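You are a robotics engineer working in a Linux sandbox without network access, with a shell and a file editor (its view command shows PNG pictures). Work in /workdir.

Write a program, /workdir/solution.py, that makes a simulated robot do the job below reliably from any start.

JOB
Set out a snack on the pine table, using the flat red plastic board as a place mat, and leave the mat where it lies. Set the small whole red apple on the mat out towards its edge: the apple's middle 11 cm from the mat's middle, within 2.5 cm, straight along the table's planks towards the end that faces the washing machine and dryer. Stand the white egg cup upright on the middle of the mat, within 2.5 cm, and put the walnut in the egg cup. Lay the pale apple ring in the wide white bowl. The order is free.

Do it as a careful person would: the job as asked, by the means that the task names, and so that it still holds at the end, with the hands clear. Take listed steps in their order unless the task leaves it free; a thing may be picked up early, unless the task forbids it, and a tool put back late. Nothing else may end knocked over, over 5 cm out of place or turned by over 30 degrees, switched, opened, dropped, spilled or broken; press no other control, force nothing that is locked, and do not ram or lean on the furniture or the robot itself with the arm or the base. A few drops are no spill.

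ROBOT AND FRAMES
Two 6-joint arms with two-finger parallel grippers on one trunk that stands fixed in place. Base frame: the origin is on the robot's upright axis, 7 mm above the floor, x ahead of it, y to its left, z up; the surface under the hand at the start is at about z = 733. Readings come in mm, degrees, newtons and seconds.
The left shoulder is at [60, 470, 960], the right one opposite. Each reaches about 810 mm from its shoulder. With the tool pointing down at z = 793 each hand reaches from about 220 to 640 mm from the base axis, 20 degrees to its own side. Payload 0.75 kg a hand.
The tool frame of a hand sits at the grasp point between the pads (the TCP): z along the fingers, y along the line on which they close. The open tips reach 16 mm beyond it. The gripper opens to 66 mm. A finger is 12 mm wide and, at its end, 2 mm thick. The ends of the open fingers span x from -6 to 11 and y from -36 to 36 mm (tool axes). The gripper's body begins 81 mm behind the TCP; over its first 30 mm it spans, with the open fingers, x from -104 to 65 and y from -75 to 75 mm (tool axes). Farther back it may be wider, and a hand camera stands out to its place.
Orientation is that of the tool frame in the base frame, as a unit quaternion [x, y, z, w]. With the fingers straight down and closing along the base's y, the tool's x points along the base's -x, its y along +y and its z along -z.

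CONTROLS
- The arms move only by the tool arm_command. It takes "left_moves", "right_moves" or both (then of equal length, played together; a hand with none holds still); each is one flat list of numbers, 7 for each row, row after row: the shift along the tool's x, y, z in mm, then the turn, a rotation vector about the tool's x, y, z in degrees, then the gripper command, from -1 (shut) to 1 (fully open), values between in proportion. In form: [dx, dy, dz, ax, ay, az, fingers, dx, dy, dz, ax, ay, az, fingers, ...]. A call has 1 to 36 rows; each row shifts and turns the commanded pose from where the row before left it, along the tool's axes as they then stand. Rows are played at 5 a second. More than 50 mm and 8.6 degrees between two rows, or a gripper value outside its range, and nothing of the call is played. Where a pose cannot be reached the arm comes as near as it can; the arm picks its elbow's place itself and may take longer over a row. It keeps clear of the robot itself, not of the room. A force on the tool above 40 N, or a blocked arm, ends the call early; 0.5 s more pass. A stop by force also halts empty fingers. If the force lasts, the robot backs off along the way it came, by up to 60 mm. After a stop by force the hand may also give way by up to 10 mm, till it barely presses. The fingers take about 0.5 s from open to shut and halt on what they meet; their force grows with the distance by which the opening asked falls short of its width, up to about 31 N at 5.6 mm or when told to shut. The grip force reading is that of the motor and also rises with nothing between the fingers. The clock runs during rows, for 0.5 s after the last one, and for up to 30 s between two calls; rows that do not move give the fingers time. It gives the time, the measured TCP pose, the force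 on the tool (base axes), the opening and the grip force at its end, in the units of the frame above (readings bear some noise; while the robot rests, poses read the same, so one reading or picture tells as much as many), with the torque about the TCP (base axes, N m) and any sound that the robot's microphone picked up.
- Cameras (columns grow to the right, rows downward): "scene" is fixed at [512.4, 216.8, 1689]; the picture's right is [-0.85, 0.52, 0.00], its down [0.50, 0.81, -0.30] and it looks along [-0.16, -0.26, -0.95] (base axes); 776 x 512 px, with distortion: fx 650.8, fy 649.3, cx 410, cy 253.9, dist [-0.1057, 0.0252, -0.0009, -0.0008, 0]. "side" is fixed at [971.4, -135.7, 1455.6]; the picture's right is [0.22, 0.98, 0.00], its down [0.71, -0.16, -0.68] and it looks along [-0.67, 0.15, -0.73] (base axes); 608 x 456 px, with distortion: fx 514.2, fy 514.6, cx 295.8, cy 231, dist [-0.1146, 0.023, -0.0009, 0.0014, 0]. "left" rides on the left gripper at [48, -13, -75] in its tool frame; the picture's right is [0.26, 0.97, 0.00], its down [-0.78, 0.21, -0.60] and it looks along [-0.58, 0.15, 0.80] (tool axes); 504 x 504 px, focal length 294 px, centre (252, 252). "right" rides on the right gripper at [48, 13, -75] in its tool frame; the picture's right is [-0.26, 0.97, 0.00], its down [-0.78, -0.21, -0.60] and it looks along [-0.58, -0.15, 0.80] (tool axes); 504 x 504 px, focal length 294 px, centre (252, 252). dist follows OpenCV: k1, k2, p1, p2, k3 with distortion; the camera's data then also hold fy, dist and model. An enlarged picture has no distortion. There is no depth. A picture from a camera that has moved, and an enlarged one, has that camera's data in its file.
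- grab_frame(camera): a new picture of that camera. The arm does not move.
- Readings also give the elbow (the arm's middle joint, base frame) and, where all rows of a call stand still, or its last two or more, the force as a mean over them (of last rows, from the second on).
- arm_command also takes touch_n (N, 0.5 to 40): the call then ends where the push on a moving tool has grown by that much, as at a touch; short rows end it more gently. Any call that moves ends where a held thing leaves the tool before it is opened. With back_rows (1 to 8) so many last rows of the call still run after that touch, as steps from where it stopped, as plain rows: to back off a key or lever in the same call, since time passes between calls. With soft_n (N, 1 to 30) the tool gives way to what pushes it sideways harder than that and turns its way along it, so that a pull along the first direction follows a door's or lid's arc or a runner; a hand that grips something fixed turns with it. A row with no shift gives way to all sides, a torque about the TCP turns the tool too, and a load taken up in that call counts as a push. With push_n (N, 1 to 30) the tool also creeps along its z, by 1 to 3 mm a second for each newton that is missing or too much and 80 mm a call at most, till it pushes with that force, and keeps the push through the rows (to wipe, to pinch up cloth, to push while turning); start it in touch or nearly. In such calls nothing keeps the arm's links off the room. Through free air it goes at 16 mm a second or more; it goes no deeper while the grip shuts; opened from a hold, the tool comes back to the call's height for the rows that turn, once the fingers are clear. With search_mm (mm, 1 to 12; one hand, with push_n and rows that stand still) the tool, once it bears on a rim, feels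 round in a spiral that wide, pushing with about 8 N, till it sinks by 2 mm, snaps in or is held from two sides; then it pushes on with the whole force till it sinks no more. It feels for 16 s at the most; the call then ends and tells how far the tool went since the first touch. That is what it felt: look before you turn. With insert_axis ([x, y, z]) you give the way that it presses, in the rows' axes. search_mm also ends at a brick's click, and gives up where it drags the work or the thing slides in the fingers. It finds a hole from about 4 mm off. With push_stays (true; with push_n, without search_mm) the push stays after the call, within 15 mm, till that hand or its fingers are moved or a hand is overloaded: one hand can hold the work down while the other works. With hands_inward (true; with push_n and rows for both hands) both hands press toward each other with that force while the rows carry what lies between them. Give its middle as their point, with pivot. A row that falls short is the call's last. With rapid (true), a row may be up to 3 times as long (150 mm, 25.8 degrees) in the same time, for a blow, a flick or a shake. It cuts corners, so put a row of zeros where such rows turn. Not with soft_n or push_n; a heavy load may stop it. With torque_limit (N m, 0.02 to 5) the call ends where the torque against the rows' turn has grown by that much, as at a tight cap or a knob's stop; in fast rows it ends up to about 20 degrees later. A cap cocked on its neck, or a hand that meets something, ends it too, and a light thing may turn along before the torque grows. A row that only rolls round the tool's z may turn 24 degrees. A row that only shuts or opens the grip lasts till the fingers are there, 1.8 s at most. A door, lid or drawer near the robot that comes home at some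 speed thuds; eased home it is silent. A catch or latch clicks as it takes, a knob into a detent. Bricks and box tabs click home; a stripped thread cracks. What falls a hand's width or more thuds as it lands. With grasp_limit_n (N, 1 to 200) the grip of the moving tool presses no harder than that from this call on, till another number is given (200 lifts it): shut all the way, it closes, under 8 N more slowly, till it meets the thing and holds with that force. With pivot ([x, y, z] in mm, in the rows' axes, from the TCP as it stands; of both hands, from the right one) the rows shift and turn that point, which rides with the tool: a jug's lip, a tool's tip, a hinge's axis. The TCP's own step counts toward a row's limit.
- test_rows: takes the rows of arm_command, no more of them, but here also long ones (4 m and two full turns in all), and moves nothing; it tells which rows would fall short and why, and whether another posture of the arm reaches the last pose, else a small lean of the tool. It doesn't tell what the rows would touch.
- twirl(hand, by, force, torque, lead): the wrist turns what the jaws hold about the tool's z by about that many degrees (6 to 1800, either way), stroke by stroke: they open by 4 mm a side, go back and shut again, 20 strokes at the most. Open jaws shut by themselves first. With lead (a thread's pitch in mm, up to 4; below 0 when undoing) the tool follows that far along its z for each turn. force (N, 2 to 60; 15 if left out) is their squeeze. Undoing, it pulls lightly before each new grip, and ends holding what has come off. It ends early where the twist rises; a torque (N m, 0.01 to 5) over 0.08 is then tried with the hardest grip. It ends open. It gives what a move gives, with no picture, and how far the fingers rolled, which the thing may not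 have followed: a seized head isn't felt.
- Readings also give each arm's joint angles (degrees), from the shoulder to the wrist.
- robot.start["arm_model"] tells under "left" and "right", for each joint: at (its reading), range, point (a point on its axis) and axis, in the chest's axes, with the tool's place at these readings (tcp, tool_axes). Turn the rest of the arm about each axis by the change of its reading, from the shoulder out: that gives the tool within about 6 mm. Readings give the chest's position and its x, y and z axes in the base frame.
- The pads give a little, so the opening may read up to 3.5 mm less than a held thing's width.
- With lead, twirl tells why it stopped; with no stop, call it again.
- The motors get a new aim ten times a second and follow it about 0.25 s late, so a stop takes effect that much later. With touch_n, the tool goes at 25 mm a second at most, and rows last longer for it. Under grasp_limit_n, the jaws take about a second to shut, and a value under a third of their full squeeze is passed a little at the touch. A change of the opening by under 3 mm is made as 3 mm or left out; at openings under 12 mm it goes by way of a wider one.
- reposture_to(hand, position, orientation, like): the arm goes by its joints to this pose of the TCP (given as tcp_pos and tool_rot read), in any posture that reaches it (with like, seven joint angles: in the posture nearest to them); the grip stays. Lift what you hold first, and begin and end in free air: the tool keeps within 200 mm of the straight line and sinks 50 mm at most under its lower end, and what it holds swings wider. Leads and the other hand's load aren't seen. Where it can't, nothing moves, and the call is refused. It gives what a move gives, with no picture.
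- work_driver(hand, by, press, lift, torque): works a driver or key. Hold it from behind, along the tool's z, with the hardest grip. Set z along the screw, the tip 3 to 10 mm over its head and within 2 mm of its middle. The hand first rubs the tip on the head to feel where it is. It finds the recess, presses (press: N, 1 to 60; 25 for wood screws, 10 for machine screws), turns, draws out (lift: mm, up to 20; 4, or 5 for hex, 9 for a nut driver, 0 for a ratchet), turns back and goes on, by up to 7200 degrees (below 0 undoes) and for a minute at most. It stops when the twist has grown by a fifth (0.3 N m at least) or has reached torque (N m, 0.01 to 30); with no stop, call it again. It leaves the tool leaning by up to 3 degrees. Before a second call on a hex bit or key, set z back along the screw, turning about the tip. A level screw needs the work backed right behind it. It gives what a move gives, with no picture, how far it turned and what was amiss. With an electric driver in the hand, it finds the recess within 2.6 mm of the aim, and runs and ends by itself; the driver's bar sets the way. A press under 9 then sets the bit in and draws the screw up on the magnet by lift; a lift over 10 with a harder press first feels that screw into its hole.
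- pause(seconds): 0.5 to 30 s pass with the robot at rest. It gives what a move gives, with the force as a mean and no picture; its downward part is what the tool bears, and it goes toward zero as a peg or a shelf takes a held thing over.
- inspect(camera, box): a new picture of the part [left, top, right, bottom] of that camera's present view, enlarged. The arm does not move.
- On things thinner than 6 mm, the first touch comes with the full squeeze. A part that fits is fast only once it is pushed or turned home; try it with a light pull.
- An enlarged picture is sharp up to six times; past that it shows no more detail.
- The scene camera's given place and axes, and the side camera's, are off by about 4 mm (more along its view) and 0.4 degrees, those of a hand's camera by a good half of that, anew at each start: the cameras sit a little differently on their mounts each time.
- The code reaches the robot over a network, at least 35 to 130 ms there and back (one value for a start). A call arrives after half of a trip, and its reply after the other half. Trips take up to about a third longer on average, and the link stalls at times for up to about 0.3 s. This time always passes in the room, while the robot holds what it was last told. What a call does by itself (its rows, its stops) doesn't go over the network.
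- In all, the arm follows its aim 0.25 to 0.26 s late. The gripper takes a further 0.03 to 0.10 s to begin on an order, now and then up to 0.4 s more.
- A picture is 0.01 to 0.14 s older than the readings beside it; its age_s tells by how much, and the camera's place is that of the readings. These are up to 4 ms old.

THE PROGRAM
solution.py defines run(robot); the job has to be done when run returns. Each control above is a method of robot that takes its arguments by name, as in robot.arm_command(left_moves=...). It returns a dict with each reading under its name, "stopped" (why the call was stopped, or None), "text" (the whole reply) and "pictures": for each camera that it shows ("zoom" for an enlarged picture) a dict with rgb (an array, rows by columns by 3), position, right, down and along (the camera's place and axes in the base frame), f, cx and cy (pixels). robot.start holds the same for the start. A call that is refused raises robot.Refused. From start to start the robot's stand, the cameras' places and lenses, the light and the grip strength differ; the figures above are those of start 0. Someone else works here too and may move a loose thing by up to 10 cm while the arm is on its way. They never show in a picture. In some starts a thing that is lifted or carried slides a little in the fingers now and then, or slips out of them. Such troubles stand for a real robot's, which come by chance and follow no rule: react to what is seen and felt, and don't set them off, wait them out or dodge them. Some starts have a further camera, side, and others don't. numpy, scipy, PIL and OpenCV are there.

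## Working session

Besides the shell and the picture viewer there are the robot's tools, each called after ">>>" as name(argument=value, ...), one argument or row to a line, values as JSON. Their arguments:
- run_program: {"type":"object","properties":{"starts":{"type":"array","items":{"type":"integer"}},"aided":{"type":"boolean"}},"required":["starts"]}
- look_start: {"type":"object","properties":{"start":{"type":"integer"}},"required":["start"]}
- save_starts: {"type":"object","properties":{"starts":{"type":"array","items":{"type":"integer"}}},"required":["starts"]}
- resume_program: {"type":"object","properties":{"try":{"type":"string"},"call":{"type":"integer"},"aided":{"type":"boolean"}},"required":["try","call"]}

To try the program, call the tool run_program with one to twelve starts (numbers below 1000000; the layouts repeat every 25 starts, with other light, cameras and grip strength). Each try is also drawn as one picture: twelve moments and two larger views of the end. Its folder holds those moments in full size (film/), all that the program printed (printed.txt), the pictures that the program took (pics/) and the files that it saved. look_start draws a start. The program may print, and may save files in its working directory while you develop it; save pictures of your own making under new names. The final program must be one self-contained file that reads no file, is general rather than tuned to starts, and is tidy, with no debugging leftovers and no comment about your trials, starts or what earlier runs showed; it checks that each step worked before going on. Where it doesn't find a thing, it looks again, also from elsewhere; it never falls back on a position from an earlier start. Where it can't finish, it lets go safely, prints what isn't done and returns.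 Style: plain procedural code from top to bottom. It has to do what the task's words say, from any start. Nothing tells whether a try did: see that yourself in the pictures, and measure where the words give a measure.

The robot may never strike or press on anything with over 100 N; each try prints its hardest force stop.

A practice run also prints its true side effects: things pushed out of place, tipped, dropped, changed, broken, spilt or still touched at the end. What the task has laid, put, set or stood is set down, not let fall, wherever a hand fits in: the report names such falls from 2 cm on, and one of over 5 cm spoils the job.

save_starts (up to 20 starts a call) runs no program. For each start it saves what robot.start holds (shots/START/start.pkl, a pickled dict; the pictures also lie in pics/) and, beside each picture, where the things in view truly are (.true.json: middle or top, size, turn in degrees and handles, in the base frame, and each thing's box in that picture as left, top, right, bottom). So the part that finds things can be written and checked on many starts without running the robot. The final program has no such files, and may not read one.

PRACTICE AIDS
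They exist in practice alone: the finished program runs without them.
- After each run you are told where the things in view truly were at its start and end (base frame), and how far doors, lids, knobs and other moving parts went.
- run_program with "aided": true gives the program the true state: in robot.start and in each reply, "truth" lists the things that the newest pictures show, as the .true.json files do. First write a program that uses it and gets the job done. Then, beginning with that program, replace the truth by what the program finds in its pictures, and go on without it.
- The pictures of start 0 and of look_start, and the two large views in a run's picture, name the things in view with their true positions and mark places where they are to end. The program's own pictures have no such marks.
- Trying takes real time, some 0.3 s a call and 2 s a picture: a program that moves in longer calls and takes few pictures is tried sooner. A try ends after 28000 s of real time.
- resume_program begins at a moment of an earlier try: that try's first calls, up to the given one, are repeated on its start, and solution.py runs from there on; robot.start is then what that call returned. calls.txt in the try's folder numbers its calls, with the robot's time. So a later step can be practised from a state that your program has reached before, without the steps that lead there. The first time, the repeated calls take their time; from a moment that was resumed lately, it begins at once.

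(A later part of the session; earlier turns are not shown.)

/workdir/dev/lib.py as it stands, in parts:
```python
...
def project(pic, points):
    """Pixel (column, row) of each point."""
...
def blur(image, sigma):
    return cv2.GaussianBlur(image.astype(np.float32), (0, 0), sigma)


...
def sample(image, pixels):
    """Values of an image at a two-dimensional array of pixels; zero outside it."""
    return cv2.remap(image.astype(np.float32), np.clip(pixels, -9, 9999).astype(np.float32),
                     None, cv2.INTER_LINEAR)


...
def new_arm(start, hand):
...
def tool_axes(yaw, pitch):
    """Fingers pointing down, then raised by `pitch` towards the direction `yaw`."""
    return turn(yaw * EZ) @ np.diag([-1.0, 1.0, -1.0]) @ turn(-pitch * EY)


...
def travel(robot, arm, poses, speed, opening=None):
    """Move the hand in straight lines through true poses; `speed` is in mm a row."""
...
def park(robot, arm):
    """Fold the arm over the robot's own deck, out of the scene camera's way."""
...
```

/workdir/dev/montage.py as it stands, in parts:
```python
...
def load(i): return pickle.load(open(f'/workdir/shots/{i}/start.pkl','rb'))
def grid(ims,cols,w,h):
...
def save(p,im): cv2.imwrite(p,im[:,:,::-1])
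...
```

View /workdir/runs/016_start101/film.png

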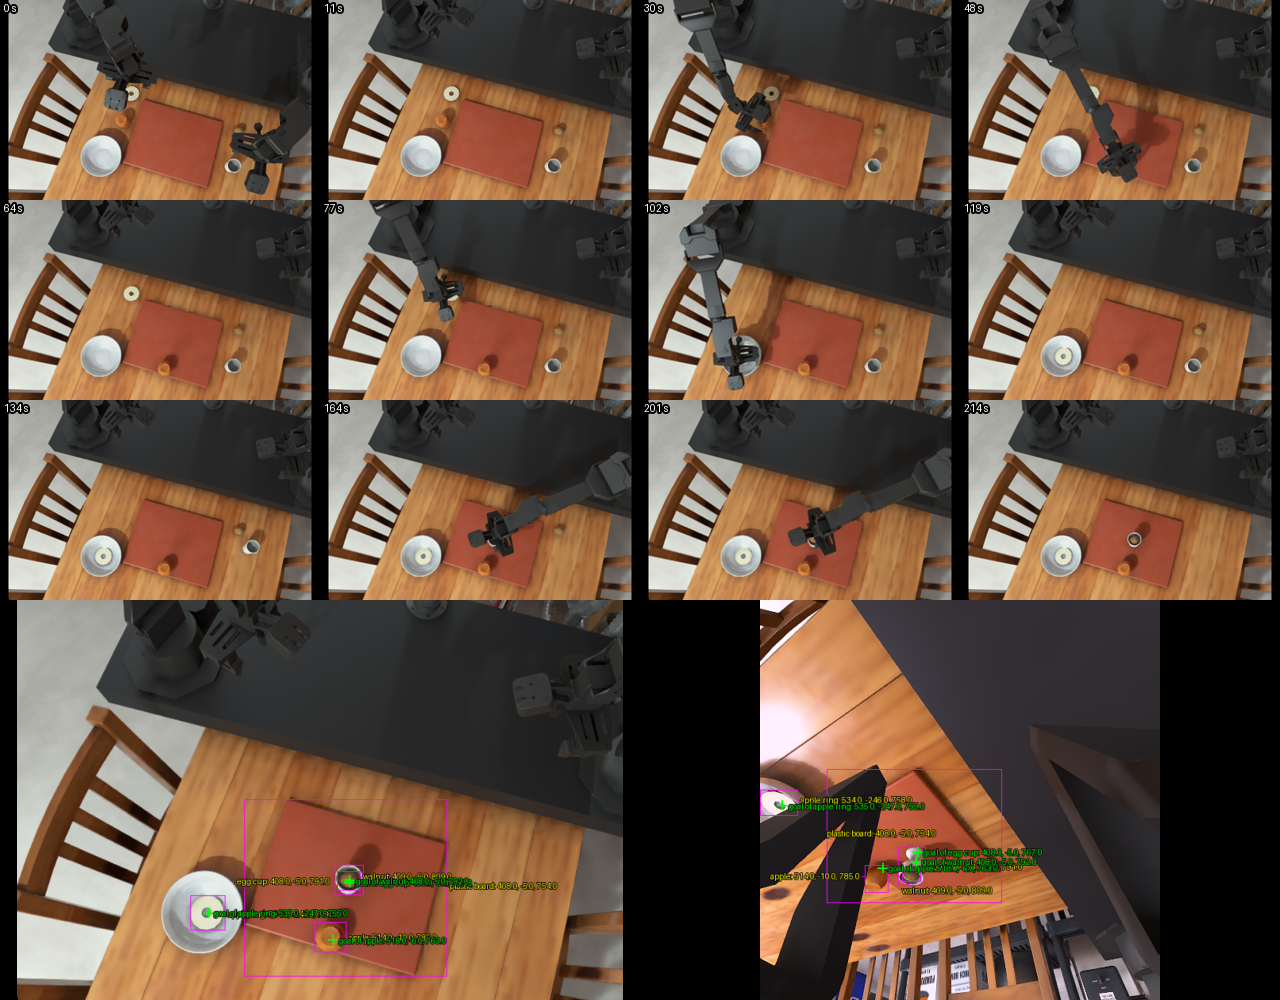

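>>> run_program(
  starts=[15,16,17,18,19],
)

```text
start 15: the program ran to its end; ended at 196 s after 137 calls; force stops 0; side effects: none; picture: runs/017_start15/film.png
truly, at the start (base frame, mm): apple middle [359.0, -306.0, 767.0], turned -92.0 degrees; plastic board middle [388.0, -97.0, 750.0], turned -92.0 degrees; egg cup middle [427.0, 131.0, 775.0], turned -92.0 degrees; walnut middle [288.0, 137.0, 761.0], turned -92.0 degrees; egg cup top [427.0, 131.0, 775.0], turned -92.0 degrees; apple ring middle [239.0, -311.0, 747.0], turned -92.0 degrees; white bowl top [508.0, -343.0, 751.0], turned -92.0 degrees; bowl middle [508.0, -343.0, 768.0], turned -92.0 degrees
truly, at the end (base frame, mm): apple middle [498.0, -103.0, 779.0], turned -91.0 degrees; plastic board middle [388.0, -97.0, 750.0], turned -92.0 degrees; egg cup middle [391.0, -92.0, 787.0], turned -79.0 degrees; walnut middle [390.0, -90.0, 806.0], turned -141.0 degrees; egg cup top [391.0, -92.0, 787.0], turned -79.0 degrees; apple ring middle [507.0, -343.0, 754.0], turned -94.0 degrees; white bowl top [508.0, -342.0, 751.0], turned -92.0 degrees

start 16: the program ran to its end; ended at 203 s after 140 calls; force stops 0; side effects: none; picture: runs/017_start16/film.png
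truly, at the start (base frame, mm): apple middle [364.0, -292.0, 752.0], turned -93.0 degrees; plastic board middle [393.0, -83.0, 736.0], turned -93.0 degrees; egg cup middle [434.0, 145.0, 761.0], turned -93.0 degrees; walnut middle [294.0, 152.0, 747.0], turned -93.0 degrees; egg cup top [434.0, 145.0, 762.0], turned -93.0 degrees; apple ring middle [244.0, -297.0, 733.0], turned -93.0 degrees; white bowl top [513.0, -329.0, 737.0], turned -93.0 degrees; bowl middle [513.0, -329.0, 754.0], turned -93.0 degrees
truly, at the end (base frame, mm): apple middle [503.0, -94.0, 764.0], turned -122.0 degrees; plastic board middle [393.0, -83.0, 736.0], turned -93.0 degrees; egg cup middle [393.0, -85.0, 773.0], turned -78.0 degrees; walnut middle [393.0, -86.0, 792.0], turned -69.0 degrees; egg cup top [393.0, -85.0, 774.0], turned -78.0 degrees; apple ring middle [512.0, -328.0, 740.0], turned -108.0 degrees; white bowl top [513.0, -329.0, 737.0], turned -93.0 degrees

start 17: the program ran to its end; ended at 203 s after 139 calls; force stops 0; side effects: none; picture: runs/017_start17/film.png
truly, at the start (base frame, mm): apple middle [366.0, -218.0, 766.0], turned -91.0 degrees; plastic board middle [390.0, -9.0, 750.0], turned -91.0 degrees; egg cup middle [424.0, 221.0, 775.0], turned -91.0 degrees; walnut middle [284.0, 223.0, 761.0], turned -91.0 degrees; egg cup top [424.0, 221.0, 775.0], turned -91.0 degrees; apple ring middle [246.0, -226.0, 747.0], turned -91.0 degrees; white bowl top [515.0, -251.0, 751.0], turned -91.0 degrees; bowl middle [515.0, -251.0, 767.0], turned -91.0 degrees
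truly, at the end (base frame, mm): apple middle [496.0, -10.0, 778.0], turned -125.0 degrees; plastic board middle [390.0, -9.0, 750.0], turned -91.0 degrees; egg cup middle [386.0, -10.0, 787.0], turned -112.0 degrees; walnut middle [387.0, -8.0, 804.0], turned -48.0 degrees; egg cup top [386.0, -10.0, 787.0], turned -112.0 degrees; apple ring middle [514.0, -250.0, 754.0], turned -82.0 degrees; white bowl top [515.0, -251.0, 751.0], turned -91.0 degrees

start 18: the program ran to its end; ended at 208 s after 128 calls; force stops 0; side effects: none; picture: runs/017_start18/film.png
truly, at the start (base frame, mm): apple middle [473.0, 328.0, 762.0], turned -85.0 degrees; plastic board middle [474.0, 539.0, 746.0], turned -85.0 degrees; egg cup middle [483.0, 771.0, 771.0], turned -85.0 degrees; walnut middle [344.0, 758.0, 757.0], turned -85.0 degrees; egg cup top [483.0, 771.0, 772.0], turned -85.0 degrees; apple ring middle [355.0, 308.0, 743.0], turned -85.0 degrees; white bowl top [625.0, 312.0, 747.0], turned -85.0 degrees; bowl middle [625.0, 312.0, 764.0], turned -85.0 degrees
truly, at the end (base frame, mm): apple middle [584.0, 545.0, 774.0], turned -28.0 degrees; plastic board middle [474.0, 539.0, 746.0], turned -85.0 degrees; egg cup middle [472.0, 539.0, 783.0], turned -119.0 degrees; walnut middle [473.0, 539.0, 800.0], turned -148.0 degrees; egg cup top [472.0, 539.0, 784.0], turned -119.0 degrees; apple ring middle [627.0, 313.0, 750.0], turned -72.0 degrees; white bowl top [625.0, 312.0, 747.0], turned -85.0 degrees

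start 19: the program ran to its end; ended at 204 s after 140 calls; force stops 0; side effects: none; picture: runs/017_start19/film.png
truly, at the start (base frame, mm): apple middle [383.0, -247.0, 757.0], turned -86.0 degrees; plastic board middle [389.0, -36.0, 741.0], turned -86.0 degrees; egg cup middle [404.0, 195.0, 766.0], turned -86.0 degrees; walnut middle [264.0, 186.0, 752.0], turned -86.0 degrees; egg cup top [404.0, 195.0, 766.0], turned -86.0 degrees; apple ring middle [264.0, -265.0, 738.0], turned -86.0 degrees; white bowl top [534.0, -267.0, 742.0], turned -86.0 degrees; bowl middle [534.0, -267.0, 759.0], turned -86.0 degrees
truly, at the end (base frame, mm): apple middle [498.0, -34.0, 769.0], turned -118.0 degrees; plastic board middle [389.0, -36.0, 741.0], turned -86.0 degrees; egg cup middle [390.0, -39.0, 778.0], turned -102.0 degrees; walnut middle [387.0, -38.0, 797.0], turned -105.0 degrees; egg cup top [390.0, -39.0, 778.0], turned -102.0 degrees; apple ring middle [535.0, -266.0, 745.0], turned -97.0 degrees; white bowl top [534.0, -267.0, 742.0], turned -86.0 degrees
```

>>> run_program(
  starts=[1200,2304,3405,4507,5609,6710,7812,8914,10015,11118,12219,13303],
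)

```text
start 1200: the program ran to its end; ended at 220 s after 152 calls; force stops 0; side effects: none; picture: runs/018_start1200/film.png
truly, at the start (base frame, mm): apple middle [410.0, -207.0, 755.0], turned -87.0 degrees; plastic board middle [418.0, 4.0, 739.0], turned -87.0 degrees; egg cup middle [436.0, 235.0, 764.0], turned -87.0 degrees; walnut middle [296.0, 227.0, 749.0], turned -87.0 degrees; egg cup top [436.0, 235.0, 764.0], turned -87.0 degrees; apple ring middle [290.0, -224.0, 736.0], turned -87.0 degrees; white bowl top [561.0, -229.0, 740.0], turned -87.0 degrees; bowl middle [561.0, -229.0, 756.0], turned -87.0 degrees
truly, at the end (base frame, mm): apple middle [527.0, 6.0, 767.0], turned -118.0 degrees; plastic board middle [418.0, 4.0, 739.0], turned -87.0 degrees; egg cup middle [418.0, 4.0, 776.0], turned -107.0 degrees; walnut middle [419.0, 3.0, 793.0], turned -75.0 degrees; egg cup top [418.0, 4.0, 776.0], turned -107.0 degrees; apple ring middle [563.0, -228.0, 743.0], turned -69.0 degrees; white bowl top [561.0, -229.0, 740.0], turned -87.0 degrees
Looking again: the hand camera does not show the ring where it was seen.

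start 2304: the program ran to its end; ended at 214 s after 135 calls; force stops 0; side effects: none; picture: runs/018_start2304/film.png
truly, at the start (base frame, mm): apple middle [478.0, 435.0, 755.0], turned -92.0 degrees; plastic board middle [507.0, 644.0, 740.0], turned -92.0 degrees; egg cup middle [546.0, 873.0, 765.0], turned -92.0 degrees; walnut middle [406.0, 878.0, 750.0], turned -92.0 degrees; egg cup top [546.0, 873.0, 765.0], turned -92.0 degrees; apple ring middle [358.0, 430.0, 737.0], turned -92.0 degrees; white bowl top [627.0, 399.0, 741.0], turned -92.0 degrees
truly, at the end (base frame, mm): apple middle [614.0, 633.0, 767.0], turned -114.0 degrees; plastic board middle [507.0, 644.0, 740.0], turned -92.0 degrees; egg cup middle [507.0, 645.0, 777.0], turned -122.0 degrees; walnut middle [508.0, 644.0, 794.0], turned -142.0 degrees; egg cup top [507.0, 645.0, 777.0], turned -122.0 degrees; apple ring middle [625.0, 399.0, 744.0], turned -90.0 degrees; white bowl top [627.0, 400.0, 741.0], turned -93.0 degrees

start 3405: the program ran to its end; ended at 208 s after 134 calls; force stops 0; side effects: none; picture: runs/018_start3405/film.png
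truly, at the start (base frame, mm): apple middle [463.0, 340.0, 765.0], turned -94.0 degrees; plastic board middle [498.0, 548.0, 747.0], turned -94.0 degrees; egg cup middle [544.0, 775.0, 772.0], turned -94.0 degrees; walnut middle [405.0, 785.0, 757.0], turned -94.0 degrees; egg cup top [544.0, 775.0, 772.0], turned -94.0 degrees; apple ring middle [342.0, 339.0, 744.0], turned -94.0 degrees; white bowl top [610.0, 299.0, 748.0], turned -94.0 degrees
truly, at the end (base frame, mm): apple middle [612.0, 535.0, 777.0], turned -49.0 degrees; plastic board middle [498.0, 548.0, 747.0], turned -94.0 degrees; egg cup middle [500.0, 546.0, 784.0], turned -118.0 degrees; walnut middle [500.0, 545.0, 801.0], turned -155.0 degrees; egg cup top [500.0, 546.0, 784.0], turned -118.0 degrees; apple ring middle [610.0, 300.0, 751.0], turned -90.0 degrees; white bowl top [610.0, 299.0, 748.0], turned -95.0 degrees

start 4507: the program ran to its end; ended at 203 s after 133 calls; force stops 0; side effects: none; picture: runs/018_start4507/film.png
truly, at the start (base frame, mm): apple middle [390.0, -247.0, 760.0], turned -88.0 degrees; plastic board middle [402.0, -37.0, 742.0], turned -88.0 degrees; egg cup middle [423.0, 194.0, 767.0], turned -88.0 degrees; walnut middle [283.0, 189.0, 753.0], turned -88.0 degrees; egg cup top [423.0, 194.0, 767.0], turned -88.0 degrees; apple ring middle [271.0, -262.0, 739.0], turned -88.0 degrees; white bowl top [541.0, -272.0, 743.0], turned -88.0 degrees; bowl middle [541.0, -272.0, 759.0], turned -88.0 degrees
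truly, at the end (base frame, mm): apple middle [511.0, -40.0, 772.0], turned -119.0 degrees; plastic board middle [402.0, -37.0, 742.0], turned -88.0 degrees; egg cup middle [401.0, -35.0, 779.0], turned -127.0 degrees; walnut middle [402.0, -36.0, 796.0], turned -67.0 degrees; egg cup top [401.0, -35.0, 779.0], turned -127.0 degrees; apple ring middle [540.0, -272.0, 746.0], turned -98.0 degrees; white bowl top [541.0, -272.0, 743.0], turned -88.0 degrees

start 5609: the program ran to its end; ended at 202 s after 137 calls; force stops 0; side effects: none; picture: runs/018_start5609/film.png
truly, at the start (base frame, mm): apple middle [446.0, 343.0, 761.0], turned -95.0 degrees; plastic board middle [484.0, 551.0, 742.0], turned -95.0 degrees; egg cup middle [534.0, 777.0, 767.0], turned -95.0 degrees; walnut middle [395.0, 789.0, 753.0], turned -95.0 degrees; egg cup top [534.0, 777.0, 768.0], turned -95.0 degrees; apple ring middle [326.0, 344.0, 739.0], turned -95.0 degrees; white bowl top [593.0, 300.0, 743.0], turned -95.0 degrees; bowl middle [593.0, 300.0, 760.0], turned -95.0 degrees
truly, at the end (base frame, mm): apple middle [589.0, 536.0, 773.0], turned -39.0 degrees; plastic board middle [484.0, 551.0, 742.0], turned -95.0 degrees; egg cup middle [483.0, 550.0, 779.0], turned -117.0 degrees; walnut middle [484.0, 548.0, 796.0], turned -158.0 degrees; egg cup top [483.0, 550.0, 780.0], turned -117.0 degrees; apple ring middle [590.0, 301.0, 746.0], turned -67.0 degrees; white bowl top [593.0, 301.0, 743.0], turned -95.0 degrees

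start 6710: the program ran to its end; ended at 208 s after 133 calls; force stops 0; side effects: none; picture: runs/018_start6710/film.png
truly, at the start (base frame, mm): apple middle [387.0, 391.0, 768.0], turned -94.0 degrees; plastic board middle [423.0, 599.0, 749.0], turned -94.0 degrees; egg cup middle [471.0, 826.0, 774.0], turned -94.0 degrees; walnut middle [331.0, 837.0, 759.0], turned -94.0 degrees; egg cup top [471.0, 826.0, 774.0], turned -94.0 degrees; apple ring middle [266.0, 390.0, 746.0], turned -94.0 degrees; white bowl top [534.0, 350.0, 750.0], turned -94.0 degrees; bowl middle [534.0, 350.0, 766.0], turned -94.0 degrees
truly, at the end (base frame, mm): apple middle [530.0, 583.0, 780.0], turned -36.0 degrees; plastic board middle [423.0, 599.0, 749.0], turned -94.0 degrees; egg cup middle [422.0, 595.0, 786.0], turned -115.0 degrees; walnut middle [424.0, 594.0, 803.0], turned -139.0 degrees; egg cup top [422.0, 595.0, 786.0], turned -115.0 degrees; apple ring middle [533.0, 351.0, 753.0], turned -97.0 degrees; white bowl top [534.0, 349.0, 750.0], turned -94.0 degrees

start 7812: the program ran to its end; ended at 357 s after 231 calls; force stops 0; side effects: none; picture: runs/018_start7812/film.png
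truly, at the start (base frame, mm): apple middle [496.0, 372.0, 761.0], turned -96.0 degrees; plastic board middle [537.0, 579.0, 745.0], turned -96.0 degrees; egg cup middle [591.0, 804.0, 770.0], turned -96.0 degrees; walnut middle [451.0, 819.0, 756.0], turned -96.0 degrees; egg cup top [591.0, 804.0, 770.0], turned -96.0 degrees; apple ring middle [376.0, 374.0, 742.0], turned -96.0 degrees; white bowl top [642.0, 327.0, 746.0], turned -96.0 degrees; bowl middle [642.0, 327.0, 763.0], turned -96.0 degrees
truly, at the end (base frame, mm): apple middle [644.0, 560.0, 773.0], turned -14.0 degrees; plastic board middle [537.0, 579.0, 745.0], turned -96.0 degrees; egg cup middle [537.0, 574.0, 782.0], turned -109.0 degrees; walnut middle [538.0, 574.0, 800.0], turned -148.0 degrees; egg cup top [537.0, 574.0, 782.0], turned -109.0 degrees; apple ring middle [646.0, 326.0, 749.0], turned -123.0 degrees; white bowl top [642.0, 327.0, 746.0], turned -96.0 degrees
Looking again: the hand camera does not show the bowl where it was seen.

start 8914: the program ran to its end; ended at 234 s after 161 calls; force stops 0; side effects: walnut tipped; picture: runs/018_start8914/film.png
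truly, at the start (base frame, mm): apple middle [375.0, -348.0, 768.0], turned -88.0 degrees; plastic board middle [387.0, -137.0, 751.0], turned -88.0 degrees; egg cup middle [407.0, 94.0, 776.0], turned -88.0 degrees; walnut middle [268.0, 88.0, 761.0], turned -88.0 degrees; egg cup top [407.0, 94.0, 776.0], turned -88.0 degrees; apple ring middle [256.0, -363.0, 748.0], turned -88.0 degrees; white bowl top [527.0, -372.0, 752.0], turned -88.0 degrees; bowl middle [527.0, -372.0, 768.0], turned -88.0 degrees
truly, at the end (base frame, mm): apple middle [497.0, -139.0, 780.0], turned -92.0 degrees; plastic board middle [387.0, -137.0, 751.0], turned -88.0 degrees; egg cup middle [387.0, -131.0, 788.0], turned -125.0 degrees; walnut middle [386.0, -130.0, 806.0], turned -143.0 degrees; egg cup top [387.0, -131.0, 788.0], turned -125.0 degrees; apple ring middle [524.0, -372.0, 755.0], turned -101.0 degrees; white bowl top [527.0, -371.0, 752.0], turned -88.0 degrees
Looking again: stopped in row 7 (right hand): the held thing left the tool; the commanded pose is now the measured one.

start 10015: the program ran to its end; ended at 352 s after 219 calls; force stops 0; side effects: none; picture: runs/018_start10015/film.png
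truly, at the start (base frame, mm): apple middle [359.0, -306.0, 767.0], turned -92.0 degrees; plastic board middle [388.0, -97.0, 750.0], turned -92.0 degrees; egg cup middle [427.0, 131.0, 775.0], turned -92.0 degrees; walnut middle [288.0, 137.0, 761.0], turned -92.0 degrees; egg cup top [427.0, 131.0, 775.0], turned -92.0 degrees; apple ring middle [239.0, -311.0, 747.0], turned -92.0 degrees; white bowl top [508.0, -343.0, 751.0], turned -92.0 degrees; bowl middle [508.0, -343.0, 768.0], turned -92.0 degrees
truly, at the end (base frame, mm): apple middle [497.0, -102.0, 779.0], turned -92.0 degrees; plastic board middle [388.0, -97.0, 750.0], turned -92.0 degrees; egg cup middle [391.0, -103.0, 787.0], turned -80.0 degrees; walnut middle [391.0, -104.0, 806.0], turned -135.0 degrees; egg cup top [391.0, -103.0, 787.0], turned -80.0 degrees; apple ring middle [168.0, -260.0, 747.0], turned -90.0 degrees; white bowl top [508.0, -343.0, 751.0], turned -92.0 degrees
Looking again: the hand camera does not show the ring where it was seen.
Not done: the ring is not seen in its place.

start 11118: the program ran to its end; ended at 208 s after 133 calls; force stops 0; side effects: none; picture: runs/018_start11118/film.png
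truly, at the start (base frame, mm): apple middle [473.0, 328.0, 762.0], turned -85.0 degrees; plastic board middle [474.0, 539.0, 746.0], turned -85.0 degrees; egg cup middle [483.0, 771.0, 771.0], turned -85.0 degrees; walnut middle [344.0, 758.0, 757.0], turned -85.0 degrees; egg cup top [483.0, 771.0, 772.0], turned -85.0 degrees; apple ring middle [355.0, 308.0, 743.0], turned -85.0 degrees; white bowl top [625.0, 312.0, 747.0], turned -85.0 degrees; bowl middle [625.0, 312.0, 764.0], turned -85.0 degrees
truly, at the end (base frame, mm): apple middle [581.0, 545.0, 774.0], turned -47.0 degrees; plastic board middle [474.0, 539.0, 746.0], turned -85.0 degrees; egg cup middle [474.0, 539.0, 783.0], turned -110.0 degrees; walnut middle [474.0, 538.0, 802.0], turned -149.0 degrees; egg cup top [474.0, 539.0, 784.0], turned -110.0 degrees; apple ring middle [624.0, 314.0, 750.0], turned -60.0 degrees; white bowl top [625.0, 312.0, 747.0], turned -85.0 degrees

start 12219: the program ran to its end; ended at 194 s after 136 calls; force stops 0; side effects: walnut tipped; picture: runs/018_start12219/film.png
truly, at the start (base frame, mm): apple middle [383.0, -247.0, 757.0], turned -86.0 degrees; plastic board middle [389.0, -36.0, 741.0], turned -86.0 degrees; egg cup middle [404.0, 195.0, 766.0], turned -86.0 degrees; walnut middle [264.0, 186.0, 752.0], turned -86.0 degrees; egg cup top [404.0, 195.0, 766.0], turned -86.0 degrees; apple ring middle [264.0, -265.0, 738.0], turned -86.0 degrees; white bowl top [534.0, -267.0, 742.0], turned -86.0 degrees; bowl middle [534.0, -267.0, 759.0], turned -86.0 degrees
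truly, at the end (base frame, mm): apple middle [496.0, -30.0, 769.0], turned -117.0 degrees; plastic board middle [389.0, -36.0, 741.0], turned -86.0 degrees; egg cup middle [384.0, -35.0, 778.0], turned -99.0 degrees; walnut middle [382.0, -34.0, 796.0], turned -115.0 degrees; egg cup top [384.0, -35.0, 778.0], turned -99.0 degrees; apple ring middle [534.0, -265.0, 745.0], turned -97.0 degrees; white bowl top [534.0, -267.0, 742.0], turned -86.0 degrees

start 13303: the program ran to its end; ended at 218 s after 150 calls; force stops 0; side effects: none; picture: runs/018_start13303/film.png
truly, at the start (base frame, mm): apple middle [402.0, -205.0, 765.0], turned -83.0 degrees; plastic board middle [397.0, 6.0, 747.0], turned -83.0 degrees; egg cup middle [400.0, 238.0, 772.0], turned -83.0 degrees; walnut middle [261.0, 222.0, 758.0], turned -83.0 degrees; egg cup top [400.0, 238.0, 772.0], turned -83.0 degrees; apple ring middle [284.0, -229.0, 744.0], turned -83.0 degrees; white bowl top [555.0, -217.0, 748.0], turned -83.0 degrees; bowl middle [555.0, -217.0, 765.0], turned -83.0 degrees
truly, at the end (base frame, mm): apple middle [505.0, 13.0, 777.0], turned -104.0 degrees; plastic board middle [397.0, 6.0, 747.0], turned -83.0 degrees; egg cup middle [398.0, 5.0, 784.0], turned -102.0 degrees; walnut middle [395.0, 6.0, 803.0], turned -101.0 degrees; egg cup top [398.0, 5.0, 784.0], turned -102.0 degrees; apple ring middle [554.0, -216.0, 751.0], turned -47.0 degrees; white bowl top [555.0, -217.0, 748.0], turned -83.0 degrees
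Looking again: the hand camera does not show the ring where it was seen.
```

```bash
cd /workdir && ls runs/018_start10015 runs/018_start10015/film; ls runs/018_start10015/pics | wc -l; ls runs/018_start10015/pics | grep -v -E "zoom|json" | tr '\n' ' ' | cut -c1-900; echo; for d in runs/01[2-5]_*; do echo $d $(grep "PLAN walnut" $d/notes.txt | tail -1 | sed "s/'goal.*//; s/.*walnut//" | tr -d "',") $(grep "locate walnut" $d/notes.txt | tail -1 | sed 's/.*tilt/tilt/'); done
```

```text
runs/018_start10015:
calls.txt
film
film.png
pics
printed.txt
solution.py

runs/018_start10015/film:
00_0s.png
01_16s.png
02_44s.png
03_59s.png
04_84s.png
05_110s.png
06_142s.png
07_170s.png
08_226s.png
09_256s.png
10_309s.png
11_352s.png
230
000_left.png 000_right.png 000_scene.png 000_side.png 004_scene.png 005_scene.png 027_right.png 029_right.png 036_right.png 053_scene.png 061_right.png 067_scene.png 075_right.png 078_right.png 082_right.png 085_right.png 089_left.png 092_left.png 098_left.png 100_left.png 107_left.png 128_scene.png 136_right.png 139_right.png 142_right.png 145_right.png 148_left.png 151_left.png 157_right.png 159_right.png 165_right.png 175_scene.png 183_right.png 185_right.png 189_right.png 191_right.png 194_left.png 197_left.png 201_scene.png 209_right.png 211_right.png 215_right.png 217_right.png 220_left.png 223_left.png 227_scene.png 235_right.png 237_right.png 240_right.png 243_right.png 246_left.png 248_left.png 

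runs/012_start27 (left yaw -43 pitch -5 bearing -53 -> yaw -56 pitch 20 bearing -56 tilt', 17)
runs/012_start28 (left yaw -70 pitch -10 bearing -50 -> yaw -54 pitch 15 bearing -54 tilt', 20)
runs/012_start30 (left yaw 64 pitch -0 bearing 44 -> yaw 11 pitch -0 bearing 11 tilt', 0)
runs/012_start31 (left yaw -71 pitch -0 bearing -51 -> yaw -56 pitch 15 bearing -56 tilt', 21)
runs/012_start33 (left yaw -49 pitch -5 bearing -49 -> yaw -53 pitch 20 bearing -53 tilt', 28)
runs/012_start35 (left yaw 62 pitch -0 bearing 52 -> yaw 17 pitch -0 bearing 17 tilt', 3)
runs/012_start36 (left yaw -63 pitch 5 bearing -43 -> yaw -52 pitch 15 bearing -52 tilt', 4)
runs/012_start38 (left yaw 79 pitch -0 bearing 49 -> yaw 17 pitch -0 bearing 17 tilt', 7)
runs/012_start50 (left yaw -65 pitch 5 bearing -45 -> yaw -52 pitch 15 bearing -52 tilt', 9)
runs/012_start59 (left yaw 65 pitch -0 bearing 45 -> yaw 11 pitch -0 bearing 11 tilt', 0)
runs/012_start64 (right yaw 98 pitch 20 bearing 68 -> yaw 46 pitch 10 bearing 46 tilt', 5)
runs/012_start7 (left yaw -41 pitch -0 bearing -41 -> yaw -56 pitch 20 bearing -56 tilt', 4)
runs/013_start31 (left yaw -71 pitch -0 bearing -51 -> yaw -56 pitch 20 bearing -56 tilt', 14)
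runs/013_start33 (left yaw -49 pitch -5 bearing -49 -> yaw -53 pitch 15 bearing -53 tilt', 13)
runs/014_start27 (left yaw -43 pitch -5 bearing -53 -> yaw -56 pitch 20 bearing -56 tilt', 18)
runs/014_start36 None tilt', 0)
runs/015_start36 (left yaw -63 pitch 5 bearing -43 -> yaw -52 pitch 15 bearing -52 tilt', 0)
runs/015_start38 (left yaw 79 pitch -0 bearing 49 -> yaw 17 pitch -0 bearing 17 tilt', 3)
runs/015_start52 (left yaw -42 pitch -0 bearing -52 -> yaw -55 pitch 25 bearing -55 tilt', 20)
```

View /workdir/runs/018_start10015/film.png

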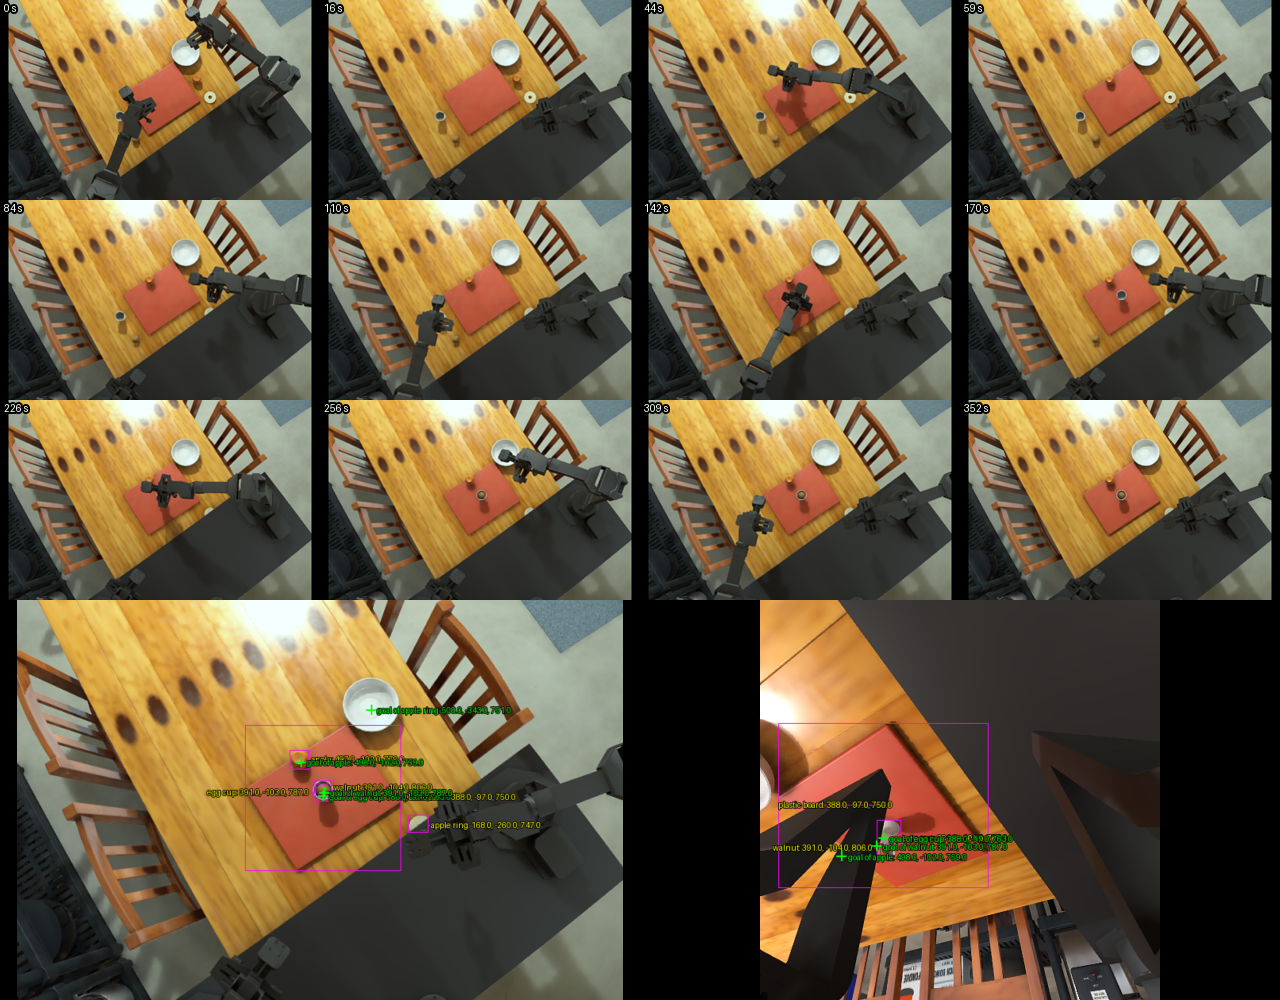

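```bash
cd /workdir && for s in 7812 8914; do ls runs/018_start$s/pics | grep -v -E "zoom|json" | tr '\n' ' ' | sed 's/.png//g'; echo; done; cat > dev/pv.py <<'EOF'
import sys,glob; sys.path.insert(0,'/workdir/dev')
from montage import *
import cv2
ims=[]
for a in sys.argv[2:]:
    run,cs=a.split(':')
    for c in cs.split(','):
        if c[0]=='s': f=sorted(glob.glob(f'/workdir/runs/{run}/pics/*_scene.png'))[int(c[1:])]
        else: f=glob.glob(f'/workdir/runs/{run}/pics/{int(c):03d}_*.png')[0]
        ims.append((run[9:]+':'+f.split('/')[-1][:-4],cv2.imread(f)[...,::-1].copy()))
c=int(sys.argv[1]); w=1300//max(c,3)
save('/workdir/dev/v.png',grid(ims,c,w,w))
EOF
```

```text
000_left 000_right 000_scene 000_side 005_scene 006_scene 028_left 030_left 037_left 053_scene 066_left 068_left 094_left 100_left 112_scene 117_left 131_left 133_left 156_left 171_scene 175_left 188_left 191_left 198_left 212_scene 216_left 230_left 232_left 241_left 250_scene 254_left 
000_left 000_right 000_scene 000_side 005_scene 006_scene 028_right 030_right 037_right 052_scene 060_right 062_right 080_right 094_scene 102_right 104_right 118_scene 128_right 130_right 138_right 158_scene 165_right 167_right 173_right 185_scene 
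```

```bash
cd /workdir && python3 dev/pv.py 4 018_start7812:53,94,156 018_start8914:173 018_start1200:s3,s4 018_start13303:s3,s4
```

```text
(no output)
```

View /workdir/dev/v.png

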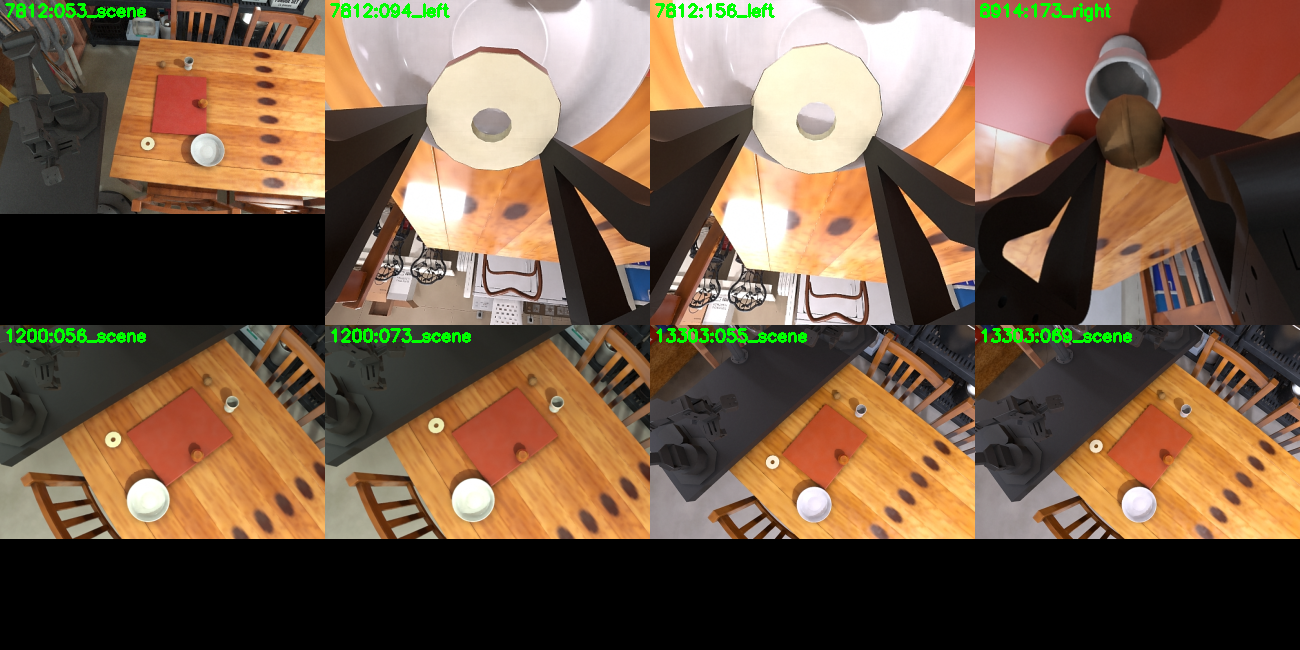

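```bash
cd /workdir
cat dev/data.py | head -30; cat > dev/t5.py <<'EOF'
import sys,pickle,glob,json; sys.path.insert(0,'/workdir/dev')
from lib import *
from montage import *
np.set_printoptions(precision=0,suppress=True,linewidth=200)
P=[json.load(open(f)) for f in glob.glob('runs/01[2678]*/pics/000_scene.json')]
print(sorted(int(p['position'][0]) for p in P)); print(len(glob.glob('runs/01[2678]*/pics/000_side.json')),len(P))
ims=[]
for r in ('018_start10015','018_start7812','017_start18'):
  for cam in ('side',):
    f=f'runs/{r}/pics/000_{cam}'
    try: p=json.load(open(f+'.json'))
    except: continue
    p={k:np.array(v) if isinstance(v,list) else v for k,v in p.items()}; im=cv2.imread(f+'.png')[...,::-1]
    im=(255*(im/255.)**0.5).astype(np.uint8); im=cv2.resize(im,None,fx=4,fy=4,interpolation=cv2.INTER_CUBIC)
    for z,c in ((835,(255,0,0)),(795,(0,255,0)),(755,(0,0,255))):
        for q in project(p,np.array([[197,y,z] for y in range(-600,601,50)],float)): cv2.circle(im,tuple(int(4*v+2) for v in q),3,c,-1)
    q=project(p,np.array([197,-250. if r[-1]=='5' else 450,800]))*4; x,y=q.astype(int)
    ims.append((r,im[max(y-250,0):y+250,max(x-300,0):x+300].copy()))
save('dev/v.png',grid(ims,3,460,400))
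EOF
python3 dev/t5.py
```

```text
import sys,os,pickle,glob; sys.path.insert(0,'/workdir/dev')
os.system('cat /workdir/src/*.py > /workdir/dev/lib.py')
from lib import *
from montage import grid,save
np.set_printoptions(precision=2,suppress=True,linewidth=200)
NM={'apple':'apple','walnut':'walnut','egg cup':'cup','apple ring':'ring','bowl':'bowl','plastic board':'mat'}
def tr(l): return {NM[o['name']]:o for o in l if 'centre' in o and o['name'] in NM}
def surveys(pat='runs/00[56]_*'):
    for d in sorted(glob.glob('/workdir/'+pat)):
        D=pickle.load(open(d+'/log.pkl','rb'))
        pic=[r['pictures']['scene'] for n,k,r in D['log'] if n=='grab_frame'][0]
        Z=[r['pictures']['zoom'] for n,k,r in D['log'] if n=='inspect']
        yield d.split('start')[1],D['start'],pic,dict(zip(('apple','walnut','cup','ring','bowl','mat'),Z)),tr(D['start']['truth'])
[210, 281, 346, 358, 393, 403, 430, 463, 476, 476, 512, 516, 533, 543, 548, 557, 575, 589, 592, 593, 600, 603, 615, 616, 627, 636, 674, 685, 701, 788]
30 30
```

View /workdir/dev/v.png

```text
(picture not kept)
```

```bash
cd /workdir && cat > dev/t6.py <<'EOF'
import sys,pickle,glob,json; sys.path.insert(0,'/workdir/dev')
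from lib import *
xs=np.arange(150,220.1,1); zs=np.arange(750,880.1,1); ys=np.arange(-560,561,20.)
X,Z=np.meshgrid(xs,zs); S={'side':0,'scene':0}; n=0
for d in sorted(glob.glob('runs/01[2678]*')):
  for cam in S:
    f=sorted(glob.glob(f'{d}/pics/*_{cam}.json'))[-1]
    p={k:np.array(v) if isinstance(v,list) else v for k,v in json.load(open(f)).items()}
    im=blur(np.log(cv2.imread(f[:-4]+'png').mean(-1)+15),0.7); gy,gx=np.gradient(im); g=np.hypot(gx,gy)
    a=[];w=[]
    for y in ys:
        px=project(p,np.dstack([X,0*X+y,Z])); a.append(sample(g,px)); w.append(sample(np.ones_like(g),px))
    a=np.array(a); w=np.array(w).min((1,2))>.99
    if w.sum()>5: S[cam]=S[cam]+np.sqrt(np.median(a[w],0))
T=S['side']+S['scene']
pk=(T==cv2.dilate(T,np.ones((15,15))))
for i,j in sorted(zip(*np.nonzero(pk)),key=lambda ij:-T[ij])[:5]: print(xs[j],zs[i],T[i,j])
j=np.unravel_index(T.argmax(),T.shape)[1]; print([(int(z),round(float(v),1)) for z,v in zip(zs[::4],S['side'][::4,j])])
EOF
python3 dev/t6.py
```

```text
172.0 765.0 15.453385
183.0 839.0 10.917967
204.0 858.0 10.511436
172.0 830.0 10.478729
217.0 873.0 10.0130825
[(750, 5.1), (754, 5.7), (758, 6.8), (762, 8.7), (766, 9.5), (770, 7.7), (774, 5.7), (778, 4.4), (782, 3.8), (786, 3.3), (790, 3.1), (794, 3.0), (798, 3.1), (802, 3.0), (806, 3.0), (810, 3.0), (814, 3.1), (818, 3.4), (822, 3.9), (826, 5.5), (830, 6.3), (834, 5.6), (838, 4.5), (842, 3.9), (846, 3.8), (850, 3.6), (854, 3.6), (858, 3.7), (862, 3.7), (866, 3.8), (870, 3.7), (874, 3.7), (878, 3.7)]
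```

```bash
cd /workdir && cp solution.py dev/final_v1.py; grep -n -E "grab_frame" runs/018_start10015/calls.txt | cut -c1-110 | head -12; cp dev/lib.py solution.py; cat >> solution.py <<'EOF'


def run(robot):
    import pickle
    np.set_printoptions(precision=1,suppress=True)
    arm=new_arm(robot.start,'right'); park(robot,arm)
    for pitch,z in ((-30,765),(0,790)):
        ax=tool_axes(0,pitch)
        travel(robot,arm,[(np.array([260,-260,905.]),ax),(np.array([260,-260,z+10.]),ax)],22,0)
        p,a=arm['aim']
        rows=[*(a.T@[0,0,z-p[2]]),0,0,0,-1]+[*(a.T@[-5,0,0]),0,0,0,-1]*24
        print(pitch,p,robot.test_rows(right_moves=[float(v) for v in rows])['text'][:700])
        travel(robot,arm,[(np.array([260,-260,905.]),ax)],22,0)
    raise SystemError('probe only')
EOF
```

```text
3:3 10.3 s grab_frame
4:4 11.1 s grab_frame
24:24 23.5 s grab_frame
26:26 25.8 s grab_frame
31:31 38.2 s grab_frame
45:45 59.1 s grab_frame
52:52 66.5 s grab_frame
57:57 76.3 s grab_frame
65:65 81.1 s grab_frame
67:67 83.8 s grab_frame
70:70 92.5 s grab_frame
72:72 98.7 s grab_frame
```

>>> run_program(
  starts=[4],
  aided=true,
)

```text
start 4: the program crashed; ended at 20 s after 7 calls; force stops 0; side effects: none; picture: runs/019_start4/film.png
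truly, at the start (base frame, mm): apple middle [479.0, 435.0, 755.0], turned -92.0 degrees; plastic board middle [507.0, 644.0, 740.0], turned -92.0 degrees; egg cup middle [546.0, 872.0, 765.0], turned -92.0 degrees; walnut middle [406.0, 878.0, 750.0], turned -92.0 degrees; egg cup top [546.0, 872.0, 765.0], turned -92.0 degrees; apple ring middle [358.0, 430.0, 737.0], turned -92.0 degrees; white bowl top [627.0, 399.0, 741.0], turned -92.0 degrees; bowl middle [627.0, 399.0, 757.0], turned -92.0 degrees
truly, at the end (base frame, mm): apple middle [479.0, 435.0, 755.0], turned -92.0 degrees; plastic board middle [507.0, 644.0, 740.0], turned -92.0 degrees; egg cup middle [546.0, 872.0, 765.0], turned -92.0 degrees; walnut middle [406.0, 878.0, 750.0], turned -92.0 degrees; egg cup top [546.0, 872.0, 765.0], turned -92.0 degrees; apple ring middle [358.0, 430.0, 737.0], turned -92.0 degrees; white bowl top [627.0, 399.0, 741.0], turned -92.0 degrees; bowl middle [627.0, 399.0, 757.0], turned -92.0 degrees
-30 [ 261.3 -259.7  772. ] right hand would fall short: row 17, 18, 19, 20, 21, 22, 23, 24, 25 (row 17: the arm would meet the robot's body; short by 5.0 mm and 0.0 degrees; no clear posture reaches the last pose from here)
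0 [ 256.  -263.6  795.3] right hand would fall short: row 14, 15, 16, 17, 18, 19, 20, 21, 22, 23, 24, 25 (row 14: the arm would meet the robot's body; short by 6.0 mm and 0.0 degrees; no clear posture reaches the last pose from here)
Traceback (most recent call last):
  File "solution.py", line 1127, in run
    raise SystemError('probe only')
SystemError: probe only
```

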